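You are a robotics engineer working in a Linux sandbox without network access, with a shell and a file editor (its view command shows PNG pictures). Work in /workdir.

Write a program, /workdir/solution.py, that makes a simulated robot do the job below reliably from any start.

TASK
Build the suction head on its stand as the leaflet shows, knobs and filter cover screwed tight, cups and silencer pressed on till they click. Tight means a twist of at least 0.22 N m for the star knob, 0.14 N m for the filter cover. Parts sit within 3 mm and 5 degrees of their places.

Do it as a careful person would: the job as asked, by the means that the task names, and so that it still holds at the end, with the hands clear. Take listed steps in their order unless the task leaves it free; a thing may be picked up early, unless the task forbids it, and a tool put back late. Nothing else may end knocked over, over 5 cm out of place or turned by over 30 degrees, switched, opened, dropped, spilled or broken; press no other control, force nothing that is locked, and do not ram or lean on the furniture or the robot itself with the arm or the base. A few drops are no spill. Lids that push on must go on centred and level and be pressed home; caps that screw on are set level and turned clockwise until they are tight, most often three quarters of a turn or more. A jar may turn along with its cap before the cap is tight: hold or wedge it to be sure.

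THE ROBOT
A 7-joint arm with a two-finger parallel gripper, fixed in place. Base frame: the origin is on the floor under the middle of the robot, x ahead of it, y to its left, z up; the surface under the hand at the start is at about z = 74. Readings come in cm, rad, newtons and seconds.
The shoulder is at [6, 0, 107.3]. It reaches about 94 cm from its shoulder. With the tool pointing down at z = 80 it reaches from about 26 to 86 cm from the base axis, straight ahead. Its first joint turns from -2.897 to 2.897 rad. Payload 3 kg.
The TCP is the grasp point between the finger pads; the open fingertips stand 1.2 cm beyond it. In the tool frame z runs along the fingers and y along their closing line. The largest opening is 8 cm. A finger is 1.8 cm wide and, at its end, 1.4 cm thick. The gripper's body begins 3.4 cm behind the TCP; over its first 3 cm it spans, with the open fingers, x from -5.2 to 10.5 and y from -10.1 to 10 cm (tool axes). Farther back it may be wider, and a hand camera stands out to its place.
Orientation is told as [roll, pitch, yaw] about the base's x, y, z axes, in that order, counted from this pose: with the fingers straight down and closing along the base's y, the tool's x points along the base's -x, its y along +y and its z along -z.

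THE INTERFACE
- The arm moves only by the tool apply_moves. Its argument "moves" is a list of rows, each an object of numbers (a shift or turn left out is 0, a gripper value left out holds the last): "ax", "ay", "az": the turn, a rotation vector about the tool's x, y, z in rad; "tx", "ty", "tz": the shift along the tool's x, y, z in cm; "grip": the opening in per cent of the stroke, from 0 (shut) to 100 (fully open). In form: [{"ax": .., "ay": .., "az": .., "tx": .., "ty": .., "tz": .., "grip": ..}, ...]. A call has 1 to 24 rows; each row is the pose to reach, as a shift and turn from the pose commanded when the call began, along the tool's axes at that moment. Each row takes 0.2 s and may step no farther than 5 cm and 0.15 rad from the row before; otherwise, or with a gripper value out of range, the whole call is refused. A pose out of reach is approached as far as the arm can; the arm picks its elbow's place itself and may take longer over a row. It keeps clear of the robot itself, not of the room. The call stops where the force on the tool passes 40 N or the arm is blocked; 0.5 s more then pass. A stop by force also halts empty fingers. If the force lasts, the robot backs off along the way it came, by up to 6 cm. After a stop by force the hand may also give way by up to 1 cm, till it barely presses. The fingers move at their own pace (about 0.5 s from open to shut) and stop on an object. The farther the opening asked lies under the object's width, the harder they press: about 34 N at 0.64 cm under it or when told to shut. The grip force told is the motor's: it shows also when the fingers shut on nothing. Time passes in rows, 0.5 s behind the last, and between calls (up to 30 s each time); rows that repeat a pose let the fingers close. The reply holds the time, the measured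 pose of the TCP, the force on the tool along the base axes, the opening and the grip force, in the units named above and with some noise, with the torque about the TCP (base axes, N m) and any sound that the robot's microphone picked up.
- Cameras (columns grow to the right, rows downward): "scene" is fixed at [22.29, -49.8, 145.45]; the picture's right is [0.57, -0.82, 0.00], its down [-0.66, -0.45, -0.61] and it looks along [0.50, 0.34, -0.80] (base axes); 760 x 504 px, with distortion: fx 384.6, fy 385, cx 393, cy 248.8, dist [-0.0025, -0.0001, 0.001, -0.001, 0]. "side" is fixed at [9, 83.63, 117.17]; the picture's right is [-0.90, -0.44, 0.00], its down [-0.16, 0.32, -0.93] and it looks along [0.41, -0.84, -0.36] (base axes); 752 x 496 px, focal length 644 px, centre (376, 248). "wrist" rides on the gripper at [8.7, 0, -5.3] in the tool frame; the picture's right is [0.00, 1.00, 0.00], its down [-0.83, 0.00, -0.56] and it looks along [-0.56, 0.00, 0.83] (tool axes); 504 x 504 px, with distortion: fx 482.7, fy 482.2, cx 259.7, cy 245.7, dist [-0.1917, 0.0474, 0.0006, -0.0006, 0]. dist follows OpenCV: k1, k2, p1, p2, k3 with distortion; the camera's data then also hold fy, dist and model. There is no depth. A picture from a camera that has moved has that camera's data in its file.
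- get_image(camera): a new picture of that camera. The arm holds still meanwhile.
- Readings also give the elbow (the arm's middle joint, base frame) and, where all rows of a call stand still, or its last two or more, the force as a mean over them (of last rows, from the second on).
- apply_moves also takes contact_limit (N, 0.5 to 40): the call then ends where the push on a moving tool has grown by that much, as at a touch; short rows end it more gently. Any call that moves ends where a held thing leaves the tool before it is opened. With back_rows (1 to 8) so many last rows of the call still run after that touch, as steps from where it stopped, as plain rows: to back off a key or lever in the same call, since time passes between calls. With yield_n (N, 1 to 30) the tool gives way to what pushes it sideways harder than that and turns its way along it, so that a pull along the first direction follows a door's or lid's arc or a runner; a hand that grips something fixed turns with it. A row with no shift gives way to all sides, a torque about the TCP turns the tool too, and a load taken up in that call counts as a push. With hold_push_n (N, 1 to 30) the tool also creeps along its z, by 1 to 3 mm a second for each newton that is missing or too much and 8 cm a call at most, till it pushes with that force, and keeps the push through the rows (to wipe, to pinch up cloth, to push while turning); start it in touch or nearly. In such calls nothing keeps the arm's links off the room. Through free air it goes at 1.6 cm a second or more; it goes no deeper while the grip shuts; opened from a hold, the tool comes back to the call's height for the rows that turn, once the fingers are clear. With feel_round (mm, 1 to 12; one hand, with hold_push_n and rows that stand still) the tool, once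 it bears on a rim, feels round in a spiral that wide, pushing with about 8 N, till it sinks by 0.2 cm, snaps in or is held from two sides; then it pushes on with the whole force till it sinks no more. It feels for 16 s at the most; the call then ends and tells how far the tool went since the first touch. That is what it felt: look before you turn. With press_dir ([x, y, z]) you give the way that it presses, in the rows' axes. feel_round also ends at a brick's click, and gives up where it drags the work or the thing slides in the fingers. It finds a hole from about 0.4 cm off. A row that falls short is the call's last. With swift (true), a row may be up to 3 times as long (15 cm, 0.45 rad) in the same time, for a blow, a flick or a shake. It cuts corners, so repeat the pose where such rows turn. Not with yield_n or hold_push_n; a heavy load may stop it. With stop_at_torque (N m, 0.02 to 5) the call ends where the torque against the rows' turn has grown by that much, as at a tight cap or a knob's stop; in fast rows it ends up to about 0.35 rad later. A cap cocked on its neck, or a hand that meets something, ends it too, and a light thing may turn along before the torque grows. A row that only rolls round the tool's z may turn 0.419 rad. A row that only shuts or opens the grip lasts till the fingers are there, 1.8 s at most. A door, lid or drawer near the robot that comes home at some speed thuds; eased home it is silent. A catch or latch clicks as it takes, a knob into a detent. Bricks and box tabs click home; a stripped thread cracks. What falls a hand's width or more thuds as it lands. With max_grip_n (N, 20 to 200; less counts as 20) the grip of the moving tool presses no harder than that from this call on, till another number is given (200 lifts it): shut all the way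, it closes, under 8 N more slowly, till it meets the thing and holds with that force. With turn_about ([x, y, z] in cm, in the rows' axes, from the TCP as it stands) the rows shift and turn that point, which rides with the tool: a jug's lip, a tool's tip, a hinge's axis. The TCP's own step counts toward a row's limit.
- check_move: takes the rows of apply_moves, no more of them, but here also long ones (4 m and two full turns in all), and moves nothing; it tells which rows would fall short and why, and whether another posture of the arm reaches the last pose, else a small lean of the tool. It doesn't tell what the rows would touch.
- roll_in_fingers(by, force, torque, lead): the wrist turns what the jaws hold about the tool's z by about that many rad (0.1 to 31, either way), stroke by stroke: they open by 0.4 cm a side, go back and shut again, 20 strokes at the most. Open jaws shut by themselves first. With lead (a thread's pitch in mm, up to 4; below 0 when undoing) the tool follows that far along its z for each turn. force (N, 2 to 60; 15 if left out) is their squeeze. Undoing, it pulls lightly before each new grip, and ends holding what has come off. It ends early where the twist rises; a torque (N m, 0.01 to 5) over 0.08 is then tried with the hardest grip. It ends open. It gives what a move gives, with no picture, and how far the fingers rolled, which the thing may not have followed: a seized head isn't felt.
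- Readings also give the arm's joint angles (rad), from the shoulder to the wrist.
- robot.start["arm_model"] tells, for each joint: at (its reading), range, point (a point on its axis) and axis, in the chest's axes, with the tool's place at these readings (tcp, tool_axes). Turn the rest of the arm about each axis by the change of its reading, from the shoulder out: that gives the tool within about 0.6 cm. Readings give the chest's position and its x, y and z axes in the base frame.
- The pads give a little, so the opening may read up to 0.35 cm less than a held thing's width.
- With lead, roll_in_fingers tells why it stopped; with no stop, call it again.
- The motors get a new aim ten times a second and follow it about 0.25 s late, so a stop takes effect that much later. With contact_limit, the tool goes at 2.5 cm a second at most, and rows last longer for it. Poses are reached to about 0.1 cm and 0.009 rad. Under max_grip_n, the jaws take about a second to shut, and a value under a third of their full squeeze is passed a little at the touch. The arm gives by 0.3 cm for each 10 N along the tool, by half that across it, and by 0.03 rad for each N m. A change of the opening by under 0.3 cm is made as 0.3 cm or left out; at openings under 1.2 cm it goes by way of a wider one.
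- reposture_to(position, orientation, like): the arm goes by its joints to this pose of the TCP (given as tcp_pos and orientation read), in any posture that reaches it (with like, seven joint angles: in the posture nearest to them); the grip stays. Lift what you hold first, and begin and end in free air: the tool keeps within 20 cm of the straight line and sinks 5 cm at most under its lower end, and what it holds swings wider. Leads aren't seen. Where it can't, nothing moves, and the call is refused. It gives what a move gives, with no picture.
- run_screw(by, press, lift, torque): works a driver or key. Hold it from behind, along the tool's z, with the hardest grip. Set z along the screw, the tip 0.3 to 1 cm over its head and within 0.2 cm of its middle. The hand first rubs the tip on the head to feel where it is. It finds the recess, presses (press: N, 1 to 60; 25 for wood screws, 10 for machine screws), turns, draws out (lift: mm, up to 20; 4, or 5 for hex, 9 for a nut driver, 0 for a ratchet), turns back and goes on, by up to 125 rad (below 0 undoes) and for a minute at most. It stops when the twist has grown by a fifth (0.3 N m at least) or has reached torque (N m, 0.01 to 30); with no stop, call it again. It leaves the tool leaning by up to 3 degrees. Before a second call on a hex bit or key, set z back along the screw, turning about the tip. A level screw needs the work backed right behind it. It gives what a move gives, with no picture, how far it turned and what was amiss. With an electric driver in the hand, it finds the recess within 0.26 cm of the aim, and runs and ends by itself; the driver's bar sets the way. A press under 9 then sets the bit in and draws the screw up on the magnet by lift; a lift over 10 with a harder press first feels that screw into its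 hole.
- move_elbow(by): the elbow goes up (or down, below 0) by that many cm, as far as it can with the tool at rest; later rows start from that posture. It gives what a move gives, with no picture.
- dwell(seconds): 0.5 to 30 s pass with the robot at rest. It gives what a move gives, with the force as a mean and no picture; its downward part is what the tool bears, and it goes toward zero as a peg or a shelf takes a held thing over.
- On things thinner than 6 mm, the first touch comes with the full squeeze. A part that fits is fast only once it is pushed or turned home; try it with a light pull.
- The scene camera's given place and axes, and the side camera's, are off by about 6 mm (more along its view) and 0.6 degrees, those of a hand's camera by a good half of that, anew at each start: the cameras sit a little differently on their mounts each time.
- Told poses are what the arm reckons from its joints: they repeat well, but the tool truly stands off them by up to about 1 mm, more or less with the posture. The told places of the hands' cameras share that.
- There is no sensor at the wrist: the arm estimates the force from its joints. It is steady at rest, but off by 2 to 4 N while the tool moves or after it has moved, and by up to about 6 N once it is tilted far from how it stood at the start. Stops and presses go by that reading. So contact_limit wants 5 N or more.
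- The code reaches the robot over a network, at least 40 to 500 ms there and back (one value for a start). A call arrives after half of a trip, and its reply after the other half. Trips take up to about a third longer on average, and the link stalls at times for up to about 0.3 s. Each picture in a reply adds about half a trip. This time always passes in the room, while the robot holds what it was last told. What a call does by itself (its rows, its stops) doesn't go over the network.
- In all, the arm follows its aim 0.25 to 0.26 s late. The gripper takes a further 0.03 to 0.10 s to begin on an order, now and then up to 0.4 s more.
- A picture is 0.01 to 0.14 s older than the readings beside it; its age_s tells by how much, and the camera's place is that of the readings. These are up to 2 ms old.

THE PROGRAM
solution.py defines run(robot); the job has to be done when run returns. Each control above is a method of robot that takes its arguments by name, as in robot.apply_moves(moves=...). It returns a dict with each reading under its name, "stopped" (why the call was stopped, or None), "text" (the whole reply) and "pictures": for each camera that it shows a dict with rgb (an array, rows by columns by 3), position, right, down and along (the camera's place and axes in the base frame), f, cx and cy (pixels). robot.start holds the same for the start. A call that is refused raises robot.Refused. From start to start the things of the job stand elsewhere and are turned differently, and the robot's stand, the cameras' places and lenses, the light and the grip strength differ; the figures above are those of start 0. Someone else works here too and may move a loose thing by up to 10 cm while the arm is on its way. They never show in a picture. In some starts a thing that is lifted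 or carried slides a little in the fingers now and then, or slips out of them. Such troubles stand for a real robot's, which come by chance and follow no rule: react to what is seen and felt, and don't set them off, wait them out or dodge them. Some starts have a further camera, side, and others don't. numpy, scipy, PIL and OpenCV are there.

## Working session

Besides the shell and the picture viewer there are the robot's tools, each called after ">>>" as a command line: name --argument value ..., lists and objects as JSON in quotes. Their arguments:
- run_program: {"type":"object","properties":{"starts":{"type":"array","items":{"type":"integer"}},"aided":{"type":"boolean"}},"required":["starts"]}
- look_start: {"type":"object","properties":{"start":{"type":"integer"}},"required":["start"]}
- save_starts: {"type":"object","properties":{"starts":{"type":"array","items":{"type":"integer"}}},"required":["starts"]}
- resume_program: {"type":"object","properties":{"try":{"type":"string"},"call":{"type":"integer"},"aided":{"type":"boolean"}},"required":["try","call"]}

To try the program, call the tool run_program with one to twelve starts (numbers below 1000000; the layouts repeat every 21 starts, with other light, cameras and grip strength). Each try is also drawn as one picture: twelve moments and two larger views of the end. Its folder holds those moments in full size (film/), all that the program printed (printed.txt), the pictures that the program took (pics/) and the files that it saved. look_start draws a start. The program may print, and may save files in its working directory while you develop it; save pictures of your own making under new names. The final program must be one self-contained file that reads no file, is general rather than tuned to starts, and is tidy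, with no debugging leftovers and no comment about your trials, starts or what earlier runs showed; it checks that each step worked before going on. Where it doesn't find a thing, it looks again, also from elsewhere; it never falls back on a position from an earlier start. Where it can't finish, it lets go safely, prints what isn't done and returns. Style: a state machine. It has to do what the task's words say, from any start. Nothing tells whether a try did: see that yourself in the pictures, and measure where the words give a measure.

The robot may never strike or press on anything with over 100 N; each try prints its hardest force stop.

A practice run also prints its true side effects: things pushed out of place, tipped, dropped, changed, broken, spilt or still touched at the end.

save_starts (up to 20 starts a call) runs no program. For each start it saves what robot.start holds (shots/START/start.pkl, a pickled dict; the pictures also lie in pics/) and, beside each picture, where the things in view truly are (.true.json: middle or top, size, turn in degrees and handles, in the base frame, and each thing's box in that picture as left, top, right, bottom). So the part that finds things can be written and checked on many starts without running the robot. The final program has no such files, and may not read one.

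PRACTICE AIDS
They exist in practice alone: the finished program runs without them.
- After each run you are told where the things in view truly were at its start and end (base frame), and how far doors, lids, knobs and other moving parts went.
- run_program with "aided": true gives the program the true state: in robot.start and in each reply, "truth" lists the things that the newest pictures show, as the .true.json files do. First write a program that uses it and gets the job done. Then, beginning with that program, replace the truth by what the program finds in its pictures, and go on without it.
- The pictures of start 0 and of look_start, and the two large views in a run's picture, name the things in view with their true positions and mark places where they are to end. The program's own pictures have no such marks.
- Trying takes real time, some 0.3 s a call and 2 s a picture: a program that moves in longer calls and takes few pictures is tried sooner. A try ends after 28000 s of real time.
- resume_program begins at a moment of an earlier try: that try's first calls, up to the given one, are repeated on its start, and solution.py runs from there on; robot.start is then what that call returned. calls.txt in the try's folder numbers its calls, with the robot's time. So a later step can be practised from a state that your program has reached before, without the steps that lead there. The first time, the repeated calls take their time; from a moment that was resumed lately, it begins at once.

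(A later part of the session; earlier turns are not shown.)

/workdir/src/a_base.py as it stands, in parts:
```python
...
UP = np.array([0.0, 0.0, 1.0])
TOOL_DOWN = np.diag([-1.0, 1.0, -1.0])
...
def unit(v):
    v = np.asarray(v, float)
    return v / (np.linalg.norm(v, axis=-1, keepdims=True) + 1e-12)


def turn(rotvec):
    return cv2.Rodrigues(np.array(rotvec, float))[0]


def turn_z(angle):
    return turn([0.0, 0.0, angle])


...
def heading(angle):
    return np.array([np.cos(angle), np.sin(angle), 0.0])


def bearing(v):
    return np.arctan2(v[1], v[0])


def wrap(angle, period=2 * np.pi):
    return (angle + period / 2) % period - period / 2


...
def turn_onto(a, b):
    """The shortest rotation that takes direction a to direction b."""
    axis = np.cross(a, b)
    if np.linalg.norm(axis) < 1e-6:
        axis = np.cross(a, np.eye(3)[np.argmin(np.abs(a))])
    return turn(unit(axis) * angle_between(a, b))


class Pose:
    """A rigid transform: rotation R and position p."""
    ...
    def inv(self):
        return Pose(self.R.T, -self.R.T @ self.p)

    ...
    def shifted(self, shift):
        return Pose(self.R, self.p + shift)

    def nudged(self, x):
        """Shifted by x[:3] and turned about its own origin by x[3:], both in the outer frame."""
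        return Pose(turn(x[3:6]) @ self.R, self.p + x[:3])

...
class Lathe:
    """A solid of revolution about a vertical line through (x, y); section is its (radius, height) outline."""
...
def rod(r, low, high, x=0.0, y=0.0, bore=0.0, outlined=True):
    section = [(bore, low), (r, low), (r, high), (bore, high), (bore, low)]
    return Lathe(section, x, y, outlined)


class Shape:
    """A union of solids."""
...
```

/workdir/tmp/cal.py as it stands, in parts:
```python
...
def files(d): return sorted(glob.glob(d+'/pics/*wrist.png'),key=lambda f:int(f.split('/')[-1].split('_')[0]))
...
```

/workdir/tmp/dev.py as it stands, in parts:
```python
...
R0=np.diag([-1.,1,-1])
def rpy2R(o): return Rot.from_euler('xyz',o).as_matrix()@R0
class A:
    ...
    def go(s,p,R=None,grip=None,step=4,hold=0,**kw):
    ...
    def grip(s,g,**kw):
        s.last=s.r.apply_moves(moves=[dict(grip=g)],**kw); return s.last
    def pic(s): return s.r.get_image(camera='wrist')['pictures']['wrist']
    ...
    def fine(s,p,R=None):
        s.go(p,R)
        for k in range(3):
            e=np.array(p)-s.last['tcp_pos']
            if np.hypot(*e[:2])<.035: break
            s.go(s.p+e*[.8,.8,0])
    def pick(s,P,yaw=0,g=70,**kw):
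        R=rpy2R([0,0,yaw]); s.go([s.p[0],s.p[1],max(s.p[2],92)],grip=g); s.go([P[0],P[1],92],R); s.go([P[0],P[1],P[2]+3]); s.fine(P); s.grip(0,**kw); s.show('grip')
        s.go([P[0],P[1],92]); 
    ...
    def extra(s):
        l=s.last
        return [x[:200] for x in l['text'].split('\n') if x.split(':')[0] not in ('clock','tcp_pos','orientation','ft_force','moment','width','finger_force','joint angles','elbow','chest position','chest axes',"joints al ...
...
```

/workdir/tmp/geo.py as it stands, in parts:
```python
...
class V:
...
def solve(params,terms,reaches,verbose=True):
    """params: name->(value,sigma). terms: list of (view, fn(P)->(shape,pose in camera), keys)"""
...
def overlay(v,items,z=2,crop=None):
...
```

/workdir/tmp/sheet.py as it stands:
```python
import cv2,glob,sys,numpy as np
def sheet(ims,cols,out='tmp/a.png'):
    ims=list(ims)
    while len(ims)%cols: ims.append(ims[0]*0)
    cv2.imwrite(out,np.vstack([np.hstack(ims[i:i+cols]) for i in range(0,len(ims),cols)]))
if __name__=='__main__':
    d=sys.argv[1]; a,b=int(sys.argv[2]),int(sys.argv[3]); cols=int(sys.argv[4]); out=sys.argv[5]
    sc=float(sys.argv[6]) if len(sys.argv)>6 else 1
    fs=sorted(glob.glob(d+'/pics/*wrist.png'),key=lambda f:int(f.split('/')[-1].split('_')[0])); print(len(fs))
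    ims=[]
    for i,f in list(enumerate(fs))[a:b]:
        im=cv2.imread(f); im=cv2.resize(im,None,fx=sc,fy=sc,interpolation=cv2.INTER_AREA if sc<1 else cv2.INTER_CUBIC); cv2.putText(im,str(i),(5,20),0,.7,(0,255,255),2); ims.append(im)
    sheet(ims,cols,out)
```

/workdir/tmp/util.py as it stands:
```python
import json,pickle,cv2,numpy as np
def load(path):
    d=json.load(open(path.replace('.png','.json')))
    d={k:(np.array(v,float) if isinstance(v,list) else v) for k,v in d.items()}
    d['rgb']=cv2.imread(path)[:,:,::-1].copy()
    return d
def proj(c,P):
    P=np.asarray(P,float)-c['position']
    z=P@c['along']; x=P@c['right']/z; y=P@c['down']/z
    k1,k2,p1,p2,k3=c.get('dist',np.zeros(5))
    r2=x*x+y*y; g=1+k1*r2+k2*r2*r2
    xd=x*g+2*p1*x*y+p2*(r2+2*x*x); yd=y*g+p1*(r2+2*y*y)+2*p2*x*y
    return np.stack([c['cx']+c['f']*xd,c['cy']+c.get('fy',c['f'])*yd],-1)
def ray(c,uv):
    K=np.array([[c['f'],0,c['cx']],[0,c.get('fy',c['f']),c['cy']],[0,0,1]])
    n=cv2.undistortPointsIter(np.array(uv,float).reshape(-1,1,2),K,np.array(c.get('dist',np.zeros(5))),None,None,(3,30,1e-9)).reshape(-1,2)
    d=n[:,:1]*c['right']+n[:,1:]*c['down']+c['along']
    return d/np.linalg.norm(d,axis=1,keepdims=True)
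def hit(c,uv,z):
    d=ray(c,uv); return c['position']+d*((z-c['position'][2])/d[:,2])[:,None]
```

View /workdir/tmp/a.png

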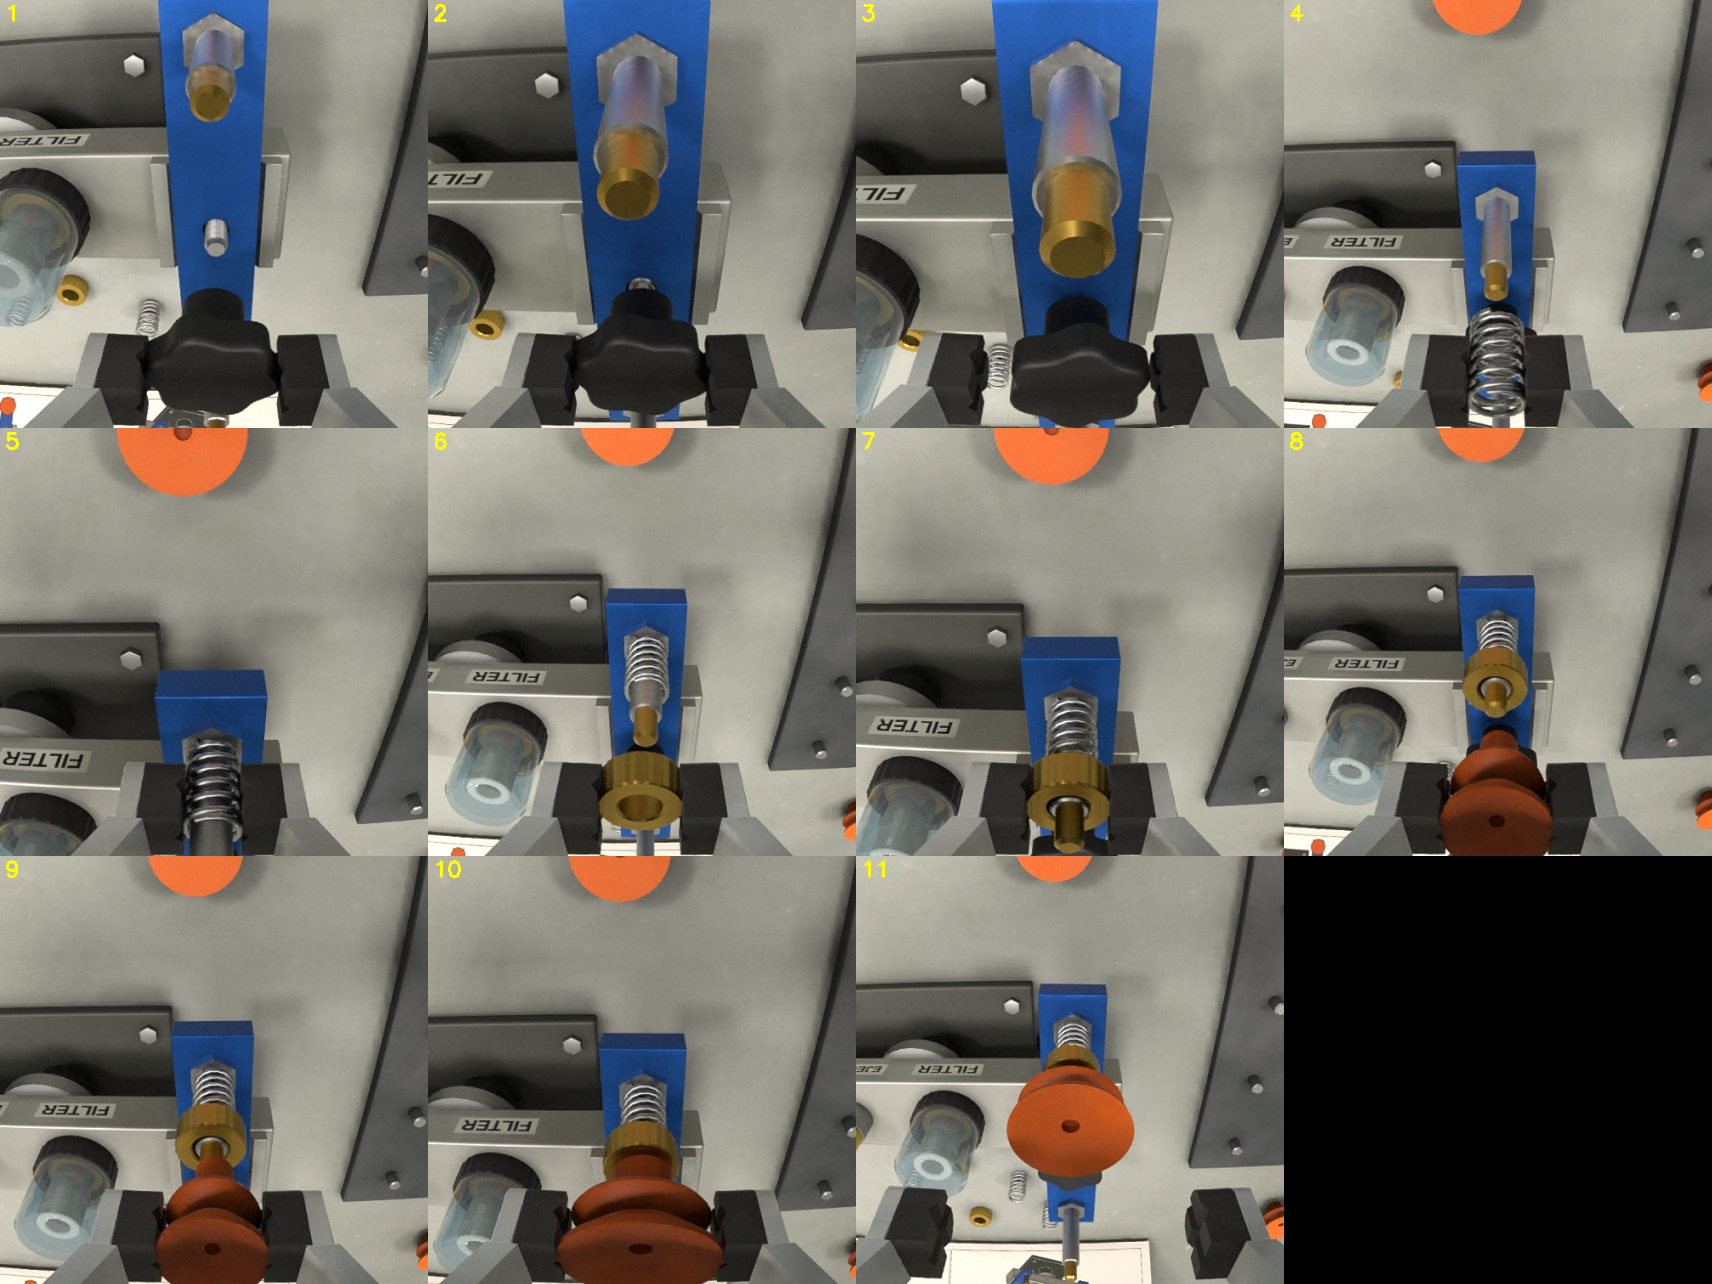

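```bash
cd /workdir; head -12 runs/010_start0/printed.txt | cut -c1-420; grep -i -c -E 'click|sound' runs/010_start0/printed.txt; tail -32 runs/010_start0/calls.txt | tr '\n' ';'; ls -la runs/010_start0 | head -20
```

```text
grip t210/49 [42.62, -54.65, 76.66] [0.002, -0.004, -0.002] F [-1.9, 0.3, 2.5] M [-0.11, -0.14, 0.11] w 3.31 33.5  
knob t219/68 [50.93, 5.47, 85.58] [-0.004, -0.002, -0.003] F [-1.4, -0.5, 4.1] M [0.04, -0.06, 0.12] w 3.31 33.8 stopped in row 2: the force on the tool changed by as much as was aske 
w 3.31 2.30 z85.56 M0.13 | 1.90 z85.55 M0.17 | 1.49 z85.54 M0.04 | 1.10 z85.54 M0.09 | 0.70 z85.53 M-0.09 | 0.29 z85.54 M-0.03 | -0.10 z85.53 M0.08 | -0.50 z85.53 M0.03 | -0.90 z85.52 M-0.01 | -1.30 z85.51 M0.17 | -1.70 z85.51 M0.16 | end t237/101 [50.98, 5.48, 85.51] [-0.002, -0.002, -1.704] F [-1.6, -0.8, 7.0] M [-0.01, -0.03, 0.16] w 3.31 33.9  
w 3.38 2.30 z85.43 M-0.05 | 1.90 z85.42 M0.07 | 1.50 z85.41 M-0.04 | 1.10 z85.41 M0.03 | 0.70 z85.40 M-0.03 | 0.30 z85.39 M-0.06 | -0.10 z85.38 M0.15 | -0.50 z85.37 M0.08 | -0.90 z85.37 M0.12 | -1.30 z85.36 M0.11 | -1.70 z85.35 M0.05 | end t259/135 [50.98, 5.47, 85.35] [-0.002, 0.0, -1.695] F [-0.6, -1.1, 2.8] M [-0.11, 0.16, 0.05] w 3.38 33.4  
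w 3.31 2.30 z85.35 M0.02 | 1.89 z85.34 M0.03 | 1.50 z85.34 M0.03 | 1.10 z85.33 M0.08 | 0.70 z85.32 M0.00 | 0.30 z85.31 M-0.05 | -0.11 z85.31 M0.06 | -0.51 z85.32 M-0.08 | -0.91 z85.31 M0.12 | -1.30 z85.31 M-0.05 | -1.71 z85.30 M0.13 | end t280/171 [50.98, 5.48, 85.3] [0.002, 0.002, -1.707] F [1.6, 1.1, 5.0] M [-0.06, -0.15, 0.13] w 3.31 34.2  
w 3.36 2.30 z85.20 M0.15 | 1.90 z85.19 M0.04 | 1.50 z85.19 M0.11 | 1.10 z85.15 M0.03 | 0.70 z85.14 M0.07 | 0.31 z85.13 M0.01 | -0.10 z85.13 M0.06 | -0.49 z85.13 M0.21 | -0.89 z85.12 M0.10 | -1.30 z85.11 M0.12 | -1.70 z85.09 M-0.01 | end t302/204 [50.97, 5.5, 85.09] [-0.004, 0.001, -1.698] F [-4.9, 1.9, 4.5] M [0.09, -0.12, -0.01] w 3.36 34.0  
w 3.34 2.30 z85.02 M-0.02 | 1.90 z85.01 M0.10 | 1.50 z85.02 M0.11 | 1.10 z85.02 M0.01 | 0.70 z84.98 M-0.01 | 0.30 z84.97 M0.02 | -0.10 z84.99 M0.07 | -0.50 z84.99 M0.03 | -0.90 z84.98 M0.02 | -1.30 z84.97 M0.00 | -1.70 z84.97 M0.08 | end t323/244 [50.98, 5.54, 84.97] [0.0, 0.002, -1.702] F [-1.2, 1.9, 3.7] M [0.16, 0.09, 0.08] w 3.34 34.2  
w 3.34 2.31 z84.84 M0.12 | 1.91 z84.83 M-0.04 | 1.51 z84.83 M0.11 | 1.11 z84.82 M0.14 | 0.71 z84.80 M0.03 | 0.31 z84.79 M0.07 | -0.10 z84.78 M-0.08 | -0.49 z84.77 M0.13 | -0.90 z84.78 M-0.04 | -1.30 z84.78 M0.09 | -1.69 z84.77 M0.09 | end t345/283 [50.96, 5.49, 84.77] [-0.002, 0.002, -1.691] F [-2.5, 6.8, 1.7] M [-0.13, -0.11, 0.09] w 3.34 33.5  
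w 3.38 2.29 z84.71 M0.07 | 1.90 z84.71 M0.12 | 1.50 z84.70 M0.06 | 1.09 z84.71 M0.00 | 0.70 z84.70 M-0.04 | 0.30 z84.68 M0.15 | -0.10 z84.67 M0.05 | -0.50 z84.66 M0.03 | -0.90 z84.65 M0.05 | -1.30 z84.65 M0.03 | -1.70 z84.65 M0.03 | end t367/325 [50.99, 5.58, 84.65] [0.0, -0.002, -1.7] F [0.2, 8.7, 2.6] M [-0.05, 0.37, 0.03] w 3.38 34.0  
grip t382/344 [33.27, 31.22, 76.12] [0.003, -0.009, -0.007] F [-1.1, 0.2, 1.8] M [-0.08, 0.06, -0.1] w 1.39 33.9  
spring t394/370 [44.42, 5.48, 84.56] [0.003, -0.007, -0.009] F [-0.7, -1.1, 5.7] M [-0.06, 0.21, 0.13] w 1.42 34.0 stopped in row 2: the force on the tool changed by as much as was aske 
grip t404/381 [31.83, 10.5, 75.34] [-0.003, 0.002, 0.009] F [-1.3, -2.0, 3.7] M [0.11, -0.06, 0.16] w 1.97 34.4  
0
331 416.0 s apply_moves;332 418.1 s apply_moves;333 419.2 s apply_moves;334 420.0 s apply_moves;335 420.8 s apply_moves;336 421.6 s apply_moves;337 422.3 s apply_moves;338 423.8 s apply_moves;339 425.1 s apply_moves;340 427.3 s apply_moves;341 428.0 s apply_moves;342 428.1 s get_image;343 429.6 s apply_moves;344 429.7 s get_image;345 430.9 s apply_moves;346 432.1 s apply_moves;347 433.2 s apply_moves;348 434.9 s apply_moves;349 436.1 s apply_moves;350 437.2 s apply_moves;351 438.4 s apply_moves;352 439.6 s apply_moves;353 440.7 s apply_moves;354 441.9 s apply_moves;355 443.0 s apply_moves;356 444.2 s apply_moves;357 445.4 s apply_moves;358 446.5 s apply_moves;359 446.7 s get_image;360 448.7 s apply_moves;361 449.7 s apply_moves;362 449.8 s get_image;total 1316
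drwxr-xr-x  4 agent agent    4096 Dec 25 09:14 .
drwxr-xr-x 10 agent agent    4096 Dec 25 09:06 ..
-rw-r--r--  1 agent agent    8442 Jan  1  1970 calls.txt
drwxr-xr-x  2 agent agent    4096 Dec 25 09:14 film
-rw-r--r--  1 agent agent 1297739 Jan  1  1970 film.png
-rw-r--r--  1 agent agent    8046 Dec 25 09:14 log.txt
drwxr-xr-x  2 agent agent    4096 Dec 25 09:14 pics
-rw-r--r--  1 agent agent    4426 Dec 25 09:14 printed.txt
-rw-r--r--  1 agent agent    1172 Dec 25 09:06 solution.py
```

```bash
cd /workdir/tmp; cat > geo2.py <<'EOF'
from geo import *
import functools,pickle
P1=pickle.load(open('P1.pkl','rb')); m=[P1['m'+k] for k in 'xyzabc']; MOUNT=Pose(turn(m[3:]),m[:3])
def vv(run,i): 
    v=V(load(files('/workdir/runs/'+run)[i])); v.cam=v.told@MOUNT; return v
def hitz(v,uv,z):
    from util import ray
    c=dict(v.pic); c['right'],c['down'],c['along']=v.cam.R.T; d=ray(c,[uv])[0]; return v.cam.p+d*(z-v.cam.p[2])/d[2]
def plane(v,uv,P0):
    "r,h of an outline pixel for a vertical lathe at P0"
    from util import ray
    c=dict(v.pic); c['right'],c['down'],c['along']=v.cam.R.T; d=ray(c,[uv])[0]
    t=((P0-v.cam.p)[:2]@d[:2])/(d[:2]@d[:2]); q=v.cam.p+d*t-P0
    return np.hypot(*q[:2]),q[2]
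def fitshape(make,dims,inst,reaches=(5,4,3,2,2,1.5,1.5),sig=.15):
    """inst: list of (views,Pose,sigma6)"""
    mk=functools.lru_cache(200)(lambda *a: make(type('D',(),dict(zip(dims,a)))))
    par={k:(v if isinstance(v,tuple) else (v,sig)) for k,v in dims.items()}; terms=[]
    for j,(views,T,sg) in enumerate(inst):
        for k,s in zip('xyzabc',sg): par[f'o{j}{k}']=(0,s)
        for i,v in enumerate(views):
            for k in 'xyz': par[f'v{j}_{i}{k}']=(0,.025)
            def fn(P,v=v,T=T,j=j,i=i):
                return mk(*[P[k] for k in dims]),v.cam.shifted([P[f'v{j}_{i}{k}'] for k in 'xyz']).inv@T.nudged(np.array([P[f'o{j}{k}'] for k in 'xyzabc']))
            terms.append((v,fn,list(dims)+[f'o{j}{k}' for k in 'xyzabc']+[f'v{j}_{i}{k}' for k in 'xyz']))
    P,S=solve(par,terms,reaches,False)
    print({k:round(float(P[k]),3) for k in dims})
    for j,(views,T,sg) in enumerate(inst):
        Q=T.nudged(np.array([P[f'o{j}{k}'] for k in 'xyzabc'])); print('  ',Q.p,Q.axis)
    return [(t[0],t[1](P)) for t in terms]
UPR=[.2,.2,.02,1e-4,1e-4,1e-4]; HAND=[.2,.2,.2,.05,.05,1e-4]
def show(res,z=3,crop=380): return [overlay(v,[it],z,crop) for v,it in res]
if __name__=='__main__':
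    A='004_start0';B='005_start0';C='010_start0'; out=[]
    r=fitshape(lambda d:Shape(Lathe([(0,0),(d.r0,0),(d.r0,d.h1),(d.R-.1,d.h1),(d.R,d.h1+.1),(d.R,d.h2-.15),(d.R-.15,d.h2),(d.r1,d.h2),(d.r1,d.h3-.15),(d.r1-.15,d.h3),(0,d.h3)])),
      dict(r0=.68,h1=1.6,R=1.1,h2=3.3,r1=.4,h3=4.2),[([vv(A,i) for i in (30,32,33,34)],Pose(None,[58.87,-22.78,74]),UPR),([vv(B,1)],Pose(None,[50.96,-7.55,84.48]),HAND)]); out+=show(r[1::2],4)+show(r[-1:],2)
    r=fitshape(lambda d:Shape(rod(d.R,0,d.h,bore=d.b)),dict(R=1.,h=3.,b=.57),[([vv(A,i) for i in (35,36,38)],Pose(None,[44.92,-45.38,75]),UPR)]); out+=show(r[1:2],3)
    r=fitshape(lambda d:Shape(rod(d.R,0,d.h,bore=d.b)),dict(R=1.07,h=1.,b=.58),[([vv(A,i) for i in (41,42)],Pose(None,[50.25,27.1,75]),UPR),([vv(A,i) for i in (21,22,23,24)],Pose(None,[62.05,-4.6,74]),UPR)]); out+=show(r[1:2],3)
    r=fitshape(lambda d:Shape(Lathe([(0,0),(d.r0,0),(d.r0,d.h0),(d.r1,d.h1),(d.r2,d.h2),(d.R,d.h3),(.3,d.h3),(.3,d.h3-.2),(0,d.h3-.2)])),dict(r0=.85,h0=(1.0,.02),r1=1.7,h1=1.6,r2=(1.05,.02),h2=(2.0,.02),R=2.,h3=2.7),[([vv(A,i) for i in (43,44)],Pose(None,[56.75,28.5,75]),UPR),([vv('003_start0',12)],Pose(None,[69.55,26.1,74]),UPR)]); out+=show(r[1:2],2)+show(r[2:3],5)
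    r=fitshape(lambda d:Shape(Lathe([(0,0),(d.R,0),(d.R,d.h0),(d.r,d.h0),(d.r,d.h-.2),(d.r-.2,d.h),(0,d.h)])),dict(R=1.95,h0=1.1,r=1.8,h=4.3),[([vv(A,i) for i in (37,38,39,40)],Pose(None,[49.56,-58.04,74]),UPR)]); out+=show(r[1::2],2.5)
    r=fitshape(lambda d:Shape(Lathe([(0,0),(d.r,0),(d.r,d.h0),(d.R,d.h0),(d.R,d.h),(0,d.h)])),dict(R=1.65,h0=1.5,r=.85,h=2.5),[([vv(A,i) for i in (37,38,39)],Pose(None,[42.63,-54.66,74]),UPR),([vv(A,i) for i in (36,38,40)],Pose(None,[63.45,-51.2,74]),UPR)]); out+=show(r[1:2],3)+show(r[5:6],5)
    v=vv(A,31); p0=hitz(v,(207,189),74.9); p1=hitz(v,(178,238),74.9); print(p0,p1)
    r=fitshape(lambda d:Shape(Lathe([(d.b,0),(d.R,0),(d.R,d.g),(d.R,d.h),(0,d.h),(0,1),(d.b,1),(d.b,0)])),dict(R=.9,g=.9,b=.42,h=2.4),[([vv(A,i) for i in (29,30,31,32)],Pose(turn_onto(UP,p1-p0),p0),[.3,.3,.1,.1,.1,.2])],reaches=(8,6,5,4,3,2,2,1.5)); out+=show(r[2:],4)
    sheet(out,4,'a.png')
EOF
python3 geo2.py
```

```text
{'r0': 0.699, 'h1': 1.496, 'R': 1.09, 'h2': 3.382, 'r1': 0.4, 'h3': 4.164}
   [ 58.9   -22.803  74.   ] [ 0. -0.  1.]
   [51.16  -7.542 84.465] [-0.042  0.001  0.999]

{'R': 1.005, 'h': 2.894, 'b': 0.55}
   [ 44.949 -45.404  75.002] [0. 0. 1.]

{'R': 1.041, 'h': 1.018, 'b': 0.604}
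   [50.242 27.042 74.991] [ 0. -0.  1.]
   [62.053 -4.66  73.998] [ 0. -0.  1.]

{'r0': 0.791, 'h0': 1.0, 'r1': 1.79, 'h1': 1.485, 'r2': 1.046, 'h2': 2.005, 'R': 1.994, 'h3': 2.694}
   [56.74  28.423 75.001] [0. 0. 1.]
   [69.539 26.041 74.   ] [-0.  0.  1.]

{'R': 2.017, 'h0': 1.163, 'r': 1.841, 'h': 4.26}
   [ 49.655 -58.085  73.998] [-0. -0.  1.]

{'R': 1.618, 'h0': 1.608, 'r': 0.879, 'h': 2.423}
   [ 42.623 -54.67   74.005] [-0.  0.  1.]
   [ 63.381 -51.227  73.994] [-0. -0.  1.]
[ 46.271 -26.716  74.9  ] [ 48.14  -27.865  74.9  ]

{'R': 0.901, 'g': 0.961, 'b': 0.478, 'h': 2.345}
   [ 46.402 -26.551  74.904] [ 0.792 -0.61  -0.025]
```

View /workdir/tmp/a.png

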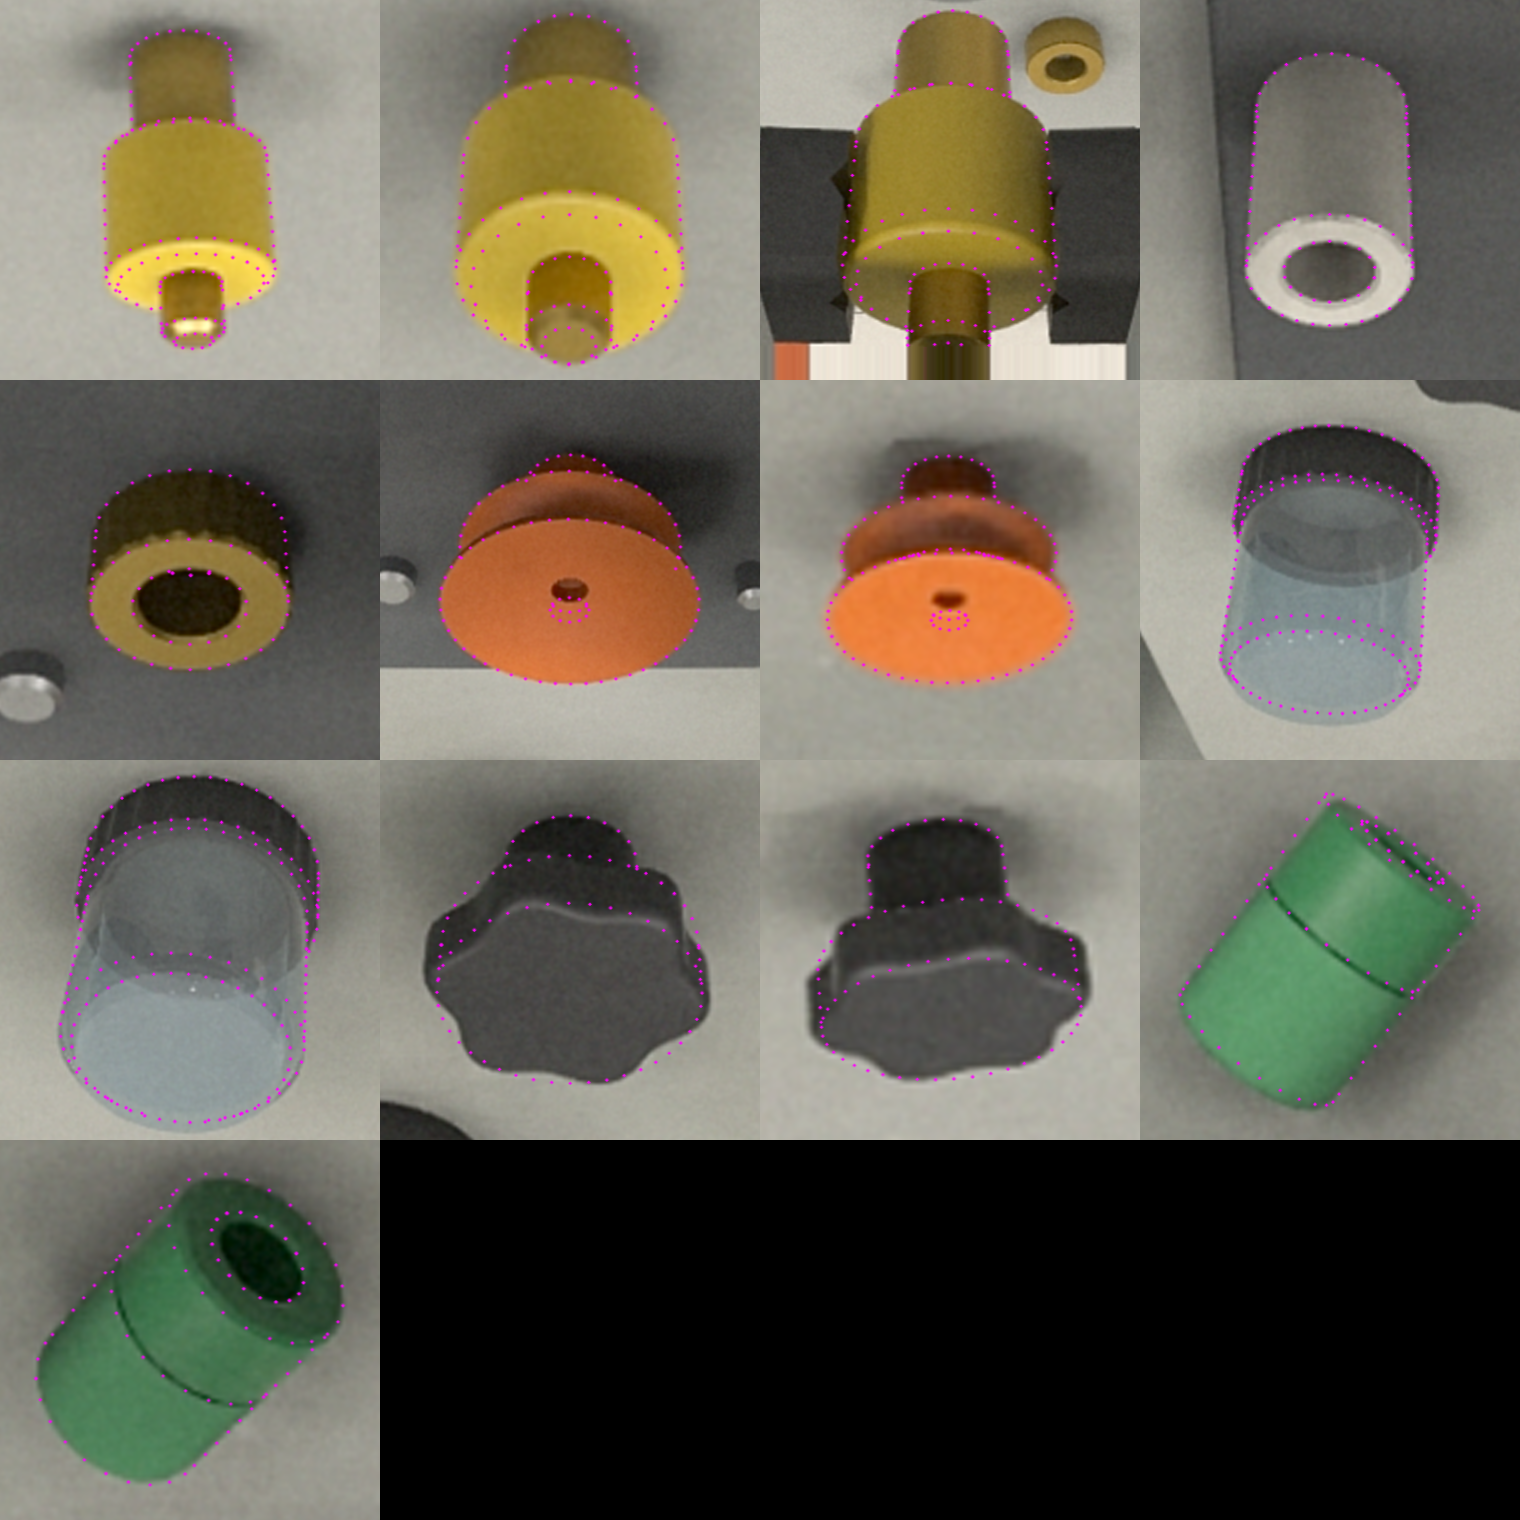

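```bash
cd /workdir/src; cat > b_kin.py <<'EOF'
# ---------------------------------------------------------------- arm model

def tool_axes(yaw, lean=0.0):
    """Tool axes with the camera facing along yaw; a positive lean lifts the camera and tips the fingers toward it."""
    return turn_z(yaw) @ turn([0.0, lean, 0.0]) @ TOOL_DOWN


def yaw_and_lean(R):
    yaw = bearing(np.cross(R[:, 1], UP))
    return yaw, np.arctan2(-R[:, 2] @ heading(yaw), -R[2, 2])


class Kinematics:
    """Forward and inverse kinematics for many poses at once."""

    MARGIN = 0.1

    def __init__(self, start):
        model = start["arm_model"]
        chest = Pose(np.array(start["chest axes"]).T, start["chest position"])
        self.at = np.array(model["at"])
        self.low, self.high = np.array(model["range"]).T
        self.points = chest(model["point"])
        self.axes = unit(np.array(model["axis"]) @ chest.R.T)
        self.tool = chest @ Pose(Rotation.from_matrix(np.array(model["tool_axes"]).T).as_matrix(), model["tcp"])
        self.shoulder = self.points[0]
        self.cross = np.cross(np.eye(3), self.axes[:, None])

    def forward(self, q):
        """Tool axes and position, and each joint's point and axis."""
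        R, p = np.tile(np.eye(3), (len(q), 1, 1)), np.zeros((len(q), 3))
        points, axes = [], []
        for angle, point, axis, K in zip((q - self.at).T, self.points, self.axes, self.cross):
            points.append(R @ point + p)
            axes.append(R @ axis)
            R = R @ (np.eye(3) + np.sin(angle)[:, None, None] * K + (1 - np.cos(angle))[:, None, None] * (K @ K))
            p = points[-1] - R @ point
        return R @ self.tool.R, R @ self.tool.p + p, np.stack(points, 1), np.stack(axes, 1)

    def easy_posture(self, R, p):
        """Elbow up, the arm in one upright plane with the tool."""
        q = np.tile([0.0, 0.3, 0.0, 1.9, 0.0, 0.9, 0.0], (len(p), 1))
        wrist = p - 20.0 * R[:, :, 2] - self.shoulder
        q[:, 0] = np.arctan2(wrist[:, 1], wrist[:, 0])
        yaw = np.arctan2(-R[:, 0, 1], R[:, 1, 1])
        middle = (self.low[6] + self.high[6]) / 2
        q[:, 6] = wrap(q[:, 0] - yaw - middle) + middle
        return q

    def solve(self, R, p, seed=None, steps=40):
        """Joint angles for these tool poses, and which of them are reached."""
        q = self.easy_posture(R, p) if seed is None else np.array(seed, float)
        for _ in range(steps):
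            R_now, p_now, points, axes = self.forward(q)
            error = np.hstack([(p - p_now) / 30.0, Rotation.from_matrix(R @ R_now.transpose(0, 2, 1)).as_rotvec()])
            if np.abs(error).max() < 1e-4:
                break
            J = np.concatenate([np.cross(axes, p_now[:, None] - points) / 30.0, axes], 2)
            room = np.minimum(q - self.low, self.high - q) - self.MARGIN
            free = J * np.clip(room / 0.3, 0.03, 1.0)[:, :, None]
            step = free @ np.linalg.solve(J.transpose(0, 2, 1) @ free + 1e-3 * np.eye(6), error[:, :, None])
            step = step[:, :, 0] / np.maximum(np.abs(step).max(1) / 0.4, 1.0)
            q = np.clip(q + step, self.low + self.MARGIN, self.high - self.MARGIN)
        return q, np.abs(error).max(1) < 2e-3
EOF
cd ../tmp; cat > kin1.py <<'EOF'
import sys,pickle,time; 
exec(open('/workdir/src/a_base.py').read()); exec(open('/workdir/src/b_kin.py').read())
np.set_printoptions(precision=2,suppress=True,linewidth=170)
K=Kinematics(pickle.load(open('/workdir/shots/0/start.pkl','rb')))
if __name__=='__main__':
    R,p,_,_=K.forward(np.array([[0.175, -0.503, -0.164, 2.543, -0.084, 1.098, 0.07]])); print(p,yaw_and_lean(R[0]))
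    for lean in (0,30,45,60,75):
      print('lean',lean)
      for yaw in (0,45,90,135,180,-135,-90,-45):
        rs=np.arange(20,92,2.)
        R=np.array([tool_axes(np.radians(yaw),np.radians(lean))]*len(rs)); p=np.c_[6+rs,0*rs,0*rs+75.5]
        q,ok=K.solve(R,p)
        print('%5d'%yaw,''.join('#' if o else '.' for o in ok),rs[ok].min() if ok.any() else '',rs[ok].max() if ok.any() else '', q[17] if ok[17] else '')
EOF
python3 kin1.py
```

```text
[[ 44.88  -0.07 108.01]] (np.float64(-0.0005731546276757475), np.float64(0.0006602536504543593))
lean 0
    0 #..#..########################...... 20.0 78.0 [ 0.    0.58 -0.    2.21 -0.    0.36  0.  ]
   45 #..#..########################...... 20.0 78.0 [ 0.    0.58 -0.    2.21 -0.    0.36 -0.79]
   90 #..#..########################...... 20.0 78.0 [ 0.    0.58 -0.    2.21 -0.    0.36 -1.57]
  135 ...#..########################...... 26.0 78.0 [ 0.    0.58 -0.    2.21 -0.    0.36 -2.36]
  180 ......########################...... 32.0 78.0 [ 0.    0.58 -0.    2.21 -0.    0.36 -3.14]
 -135 #..##########################....... 20.0 76.0 [-0.42  0.62  0.37  2.18 -0.54  0.42 -3.55]
  -90 #..#..########################...... 20.0 78.0 [ 0.    0.58 -0.    2.21 -0.    0.36  1.57]
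  -45 #..#..########################...... 20.0 78.0 [ 0.    0.58 -0.    2.21 -0.    0.36  0.79]
lean 30
    0 #########################........... 20.0 68.0 [ 0.    0.76 -0.    1.76 -0.    1.14  0.  ]
   45 .#########################.......... 22.0 70.0 [ 0.19  0.72 -0.1   1.88 -0.31  0.99 -0.46]
   90 ..############################...... 24.0 78.0 [ 0.38  0.64 -0.28  2.12 -0.67  0.59 -0.83]
  135 #.###############################... 20.0 84.0 [ 0.77  0.78 -0.78  2.29 -0.86 -0.1  -1.25]
  180 .................#################.. 54.0 86.0 [ 0.    0.67 -0.    2.43 -0.   -0.48 -3.14]
 -135 #.#####.#########################... 20.0 84.0 [-0.83  0.79  0.72  2.37  0.19 -0.13  1.83]
  -90 ..############################...... 24.0 78.0 [-0.38  0.64  0.28  2.12  0.67  0.59  0.83]
  -45 .#########################.......... 22.0 70.0 [-0.19  0.72  0.1   1.88  0.31  0.99  0.46]
lean 45
    0 ######################.............. 20.0 62.0 [ 0.    0.94 -0.    1.46 -0.    1.53  0.  ]
   45 ########################............ 20.0 66.0 [ 0.25  0.85 -0.11  1.66 -0.37  1.31 -0.42]
   90 #############################....... 20.0 76.0 [ 0.49  0.71 -0.32  2.04 -0.82  0.81 -0.65]
  135 ##.###############################.. 20.0 86.0 [ 0.99  0.96 -0.95  2.13 -1.79  0.   -0.12]
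  180 ..........................#########. 72.0 88.0 
 -135 ##.###############################.. 20.0 86.0 [-1.16  1.11  0.95  2.39  0.15 -0.24  1.55]
  -90 #############################....... 20.0 76.0 [-0.49  0.71  0.32  2.04  0.82  0.81  0.65]
  -45 ########################............ 20.0 66.0 [-0.25  0.85  0.11  1.66  0.37  1.31  0.42]
lean 60
    0 ###################................. 20.0 56.0 [ 0.    1.2   0.    1.05 -0.    1.94  0.  ]
   45 ######################.............. 20.0 62.0 [ 0.3   1.03 -0.13  1.41 -0.41  1.63 -0.43]
   90 ############################........ 20.0 74.0 [ 0.57  0.81 -0.32  1.94 -0.89  1.05 -0.55]
  135 ...###############################.. 26.0 86.0 [ 0.86  0.8  -0.67  2.2  -1.86  0.53 -0.11]
  180 ................................##.. 84.0 86.0 
 -135 ...###############################.. 26.0 86.0 [-1.41  1.45  1.04  2.39  0.08 -0.22  1.28]
  -90 ############################........ 20.0 74.0 [-0.57  0.81  0.32  1.94  0.89  1.05  0.55]
  -45 ######################.............. 20.0 62.0 [-0.3   1.03  0.13  1.41  0.41  1.63  0.43]
lean 75
    0 #################................... 20.0 52.0 
   45 ####################................ 20.0 58.0 [ 0.34  1.26 -0.17  1.1  -0.46  1.95 -0.49]
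   90 ###########################......... 20.0 72.0 [ 0.63  0.95 -0.32  1.82 -0.94  1.29 -0.49]
  135 ##################################.. 20.0 86.0 [ 0.85  0.85 -0.55  2.21 -1.83  0.88 -0.05]
  180 #................................... 20.0 20.0 
 -135 ##################################.. 20.0 86.0 [-1.53  1.63  1.16  2.26  1.02  0.02  0.23]
  -90 ###########################......... 20.0 72.0 [-0.63  0.95  0.32  1.82  0.94  1.29  0.49]
  -45 ####################................ 20.0 58.0 [-0.34  1.26  0.17  1.1   0.46  1.95  0.49]
```

```bash
cd /workdir; python3 -c "
import sys; sys.path.insert(0,'tmp')
from util import *
c=load('shots/0/pics/000_scene.png'); print(hit(c,[[60,216],[408,502],[621,252],[262,93],[309,180],[444,243],[219,286],[261,165]],74).round(1))"
cat > solution.py <<'EOF'
import sys; sys.path.insert(0,'/workdir/tmp')
from dev import *
S=np.array([50.96,-4.05,0])
def T(yaw,lean): return rpy2R([0,lean,yaw])
def press(a,P,z,fmax):
    a.go([P[0],P[1],z+2],grip=0); a.fine([P[0],P[1],z+.6]); a.go(a.p+[0,0,-2],contact_limit=5); a.show('touch')
    for i in range(14):
        a.go(a.p+[0,0,-.1],hold=1); l=a.last; print('z%.2f F%.0f'%(l['tcp_pos'][2],l['ft_force'][2]),*a.extra(),end='| ')
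        if l['ft_force'][2]>fmax: break
    print(); a.go(a.p+[0,0,4]); a.pic()
def run(robot):
    a=A(robot)
    a.grip(40); a.go([a.p[0],a.p[1],93])
    C=np.array([47.33,-27.27,75.65])
    R=T(-.656,.35); a.go(C+[0,0,15],R,grip=45); a.go(C-R[:,2]*3+[0,0,1]); a.fine(C); a.grip(0); a.show('g'); a.go(C+[0,0,8])
    C=np.array([36,-22,75.65]); R=T(-2.1,.35); a.go(C+[0,0,8],R); a.go(C+[0,0,.5]); a.go(C-[0,0,.5],contact_limit=5); a.show('down'); a.grip(45); a.go(C+[0,0,8])
    a.go(C+[0,0,8],T(-.5,0)); R=T(1.04,-.3); a.go(C+[0,0,8],R); a.go(C+[0,0,3]); a.pic(); a.fine(C); a.grip(0); a.show('g'); a.go(C+[0,0,10])
    R=T(-.3,-.3+np.pi/2); a.go([33,-18,86],T(.4,.4)); a.go([33,-18,84],R); a.pic(); a.go([33,-18,77]); a.go([33,-18,74.5],contact_limit=5); a.show('stand'); a.grip(45); a.go(a.p-R[:,2]*3); a.pic(); a.go(a.p+[0,0,8])
    c=a.pic()
    for yaw,lean in ((-.3,1.45),(-.3,1.1),(-.3,.8),(1.2,-.5),(1.2,-.75)):
        P=[33,-32,85] if lean<0 else [31,-26,85]
        if lean<0: P=[37,-19,85]
        a.go(P,T(yaw,lean),grip=0); 
        if lean>0: P=[34,-21.5,85]; a.go(P)
        a.go(a.p+[0,0,-4 if lean>-.6 else -2]); a.go(a.p+[0,0,-7],contact_limit=7); a.show('lean%.2f'%lean); a.go([a.p[0],a.p[1],86])
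    a.go([40,-18,93],R0)
    a.pick([56.75,28.5,77.4],0,80)
    P=S+[-6.5,9.5,0]
    a.go(P+[0,0,93],R0); a.fine(P+[0,0,91]); a.go(a.p+[0,0,-3.5],contact_limit=6); a.show('cup'); a.grip(80); a.go(a.p+[0,0,3]); a.pic()
    press(a,P,91.1,32)
EOF
```

```text
[[ 28.7  55.4  74. ]
 [ 27.7 -48.9  74. ]
 [ 96.4 -63.3  74. ]
 [ 96.7  54.8  74. ]
 [ 73.6  12.9  74. ]
 [ 75.4 -28.   74. ]
 [ 37.4   6.4  74. ]
 [ 70.6  28.1  74. ]]
```

>>> resume_program --try "runs/009_start0" --call 164 --aided true

```text
start 0: the program ran to its end; ended at 312 s after 95 calls; force stops 4, the hardest at 40 N; side effects: none; picture: runs/011_start0/film.png
truly, at the start (base frame, cm): cross arm middle [53.2, -24.3, 77.1], turned -172.0 degrees; plunger spring middle [68.1, 3.4, 75.3], turned -61.0 degrees; brass collar middle [62.1, -4.6, 74.5], turned 174.0 degrees; plunger spring middle [63.3, -8.4, 75.3], turned -64.0 degrees; brass collar middle [50.3, 27.1, 75.5], turned -159.0 degrees; cross arm middle [38.5, -19.8, 77.1], turned -26.0 degrees; plunger spring middle [64.0, 0.7, 75.3], turned -39.0 degrees; brass collar middle [31.9, 10.5, 74.5], turned -159.0 degrees; plunger spring middle [33.3, 31.3, 75.3], turned -165.0 degrees; brass collar middle [69.8, -3.6, 74.5], turned 110.0 degrees; filter element middle [45.0, -45.4, 76.5], turned 89.0 degrees; vacuum ejector middle [58.9, -22.8, 76.1], turned -158.0 degrees; star knob middle [63.5, -51.2, 75.2], turned 18.0 degrees; bellows cup middle [56.8, 28.5, 76.3], turned -151.0 degrees; bellows cup middle [69.6, 26.1, 75.3], turned 77.0 degrees; star knob middle [42.7, -54.7, 75.2], turned 109.0 degrees
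truly, at the end (base frame, cm): cross arm middle [53.5, -24.4, 77.1], turned -173.0 degrees; plunger spring middle [68.1, 3.4, 75.3], turned -61.0 degrees; brass collar middle [62.1, -4.6, 74.5], turned 174.0 degrees; plunger spring middle [63.3, -8.4, 75.3], turned -64.0 degrees; brass collar middle [50.3, 27.1, 75.5], turned -159.0 degrees; cross arm middle [51.1, 5.5, 84.1], turned -90.0 degrees; plunger spring middle [64.0, 0.7, 75.3], turned -39.0 degrees; brass collar middle [31.9, 10.5, 74.5], turned -159.0 degrees; plunger spring middle [33.3, 31.3, 75.3], turned -165.0 degrees; brass collar middle [69.8, -3.6, 74.5], turned 110.0 degrees; filter element middle [51.1, -1.5, 83.3], turned 89.0 degrees; vacuum ejector middle [51.0, -7.5, 83.1], turned -157.0 degrees; star knob middle [63.5, -51.2, 75.2], turned 18.0 degrees; bellows cup middle [44.6, 5.5, 87.6], turned -151.0 degrees; bellows cup middle [69.6, 26.1, 75.3], turned 77.0 degrees; star knob middle [42.7, -54.7, 75.2], turned 109.0 degrees
e  ['hardest press of base, trunk or arm so far: 42 N', 'stops so far: 4, the hardest at 40 N']
lean-0.75 t271/87 [37.03, -19.08, 76.84] [0.0, -0.743, 1.204] F [-1.1, 0.8, 2.2] M [-0.24, -0.1, 0.01] w 0.0 0.0 stopped in row 2: the force on the tool passed its limit at 40 N (the  ['hardest press of base, trunk or arm so far: 42 N', 'stops so far: 5, the hardest at 40 N']
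grip t285/101 [56.68, 28.51, 77.67] [0.002, -0.002, 0.0] F [0.2, 0.3, 1.5] M [-0.08, 0.1, 0.02] w 2.52 33.7  ['hardest press of base, trunk or arm so far: 42 N', 'stops so far: 5, the hardest at 40 N']
cup t292/111 [44.46, 5.48, 89.78] [0.003, 0.0, -0.002] F [-0.4, -1.5, 2.2] M [0.07, -0.06, 0.04] w 3.36 35.3 stopped in row 1: the force on the tool changed by as much as was aske ['hardest press of base, trunk or arm so far: 42 N', 'stops so far: 5, the hardest at 40 N']
touch t298/118 [44.43, 5.44, 90.23] [0.003, 0.0, 0.0] F [-1.1, 0.6, 3.5] M [-0.12, 0.04, 0.09] w 0.0 26.8 stopped in row 1: the force on the tool changed by as much as was aske ['hardest press of base, trunk or arm so far: 42 N', 'stops so far: 5, the hardest at 40 N']
z90.23 F4 hardest press of base, trunk or arm so far: 42 N stops so far: 5, the hardest at 40 N| z90.21 F6 hardest press of base, trunk or arm so far: 42 N stops so far: 5, the hardest at 40 N| z90.19 F9 hardest press of base, trunk or arm so far: 42 N stops so far: 5, the hardest at 40 N| z90.16 F12 hardest press of base, trunk or arm so far: 42 N stops so far: 5, the hardest at 40 N| z90.15 F13 hardest press of base, trunk or arm so far: 42 N stops so far: 5, the hardest at 40 N| z90.09 F16 hardest press of base, trunk or arm so far: 42 N stops so far: 5, the hardest at 40 N| z90.07 F16 hardest press of base, trunk or arm so far: 42 N stops so far: 5, the hardest at 40 N| z90.01 F18 heard: snap hardest press of base, trunk or arm so far: 42 N stops so far: 5, the hardest at 40 N| z90.00 F22 hardest press of base, trunk or arm so far: 42 N stops so far: 5, the hardest at 40 N| z90.00 F26 hardest press of base, trunk or arm so far: 42 N stops so far: 5, the hardest at 40 N| z89.99 F28 hardest press of base, trunk or arm so far: 42 N stops so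 far: 5, the hardest at 40 N| z89.99 F28 hardest press of base, trunk or arm so far: 42 N stops so far: 5, the hardest at 40 N| z89.99 F31 hardest press of base, trunk or arm so far: 42 N stops so far: 5, the hardest at 40 N| z89.99 F34 hardest press of base, trunk or arm so far: 42 N stops so far: 5, the hardest at 40 N|
```

```bash
cd /workdir; d=$(ls -d runs/* | tail -1); python3 tmp/sheet.py $d 1 13 3 tmp/a.png 0.8; tail -1 $d/calls.txt
```

```text
7
259 312.0 s get_image
```

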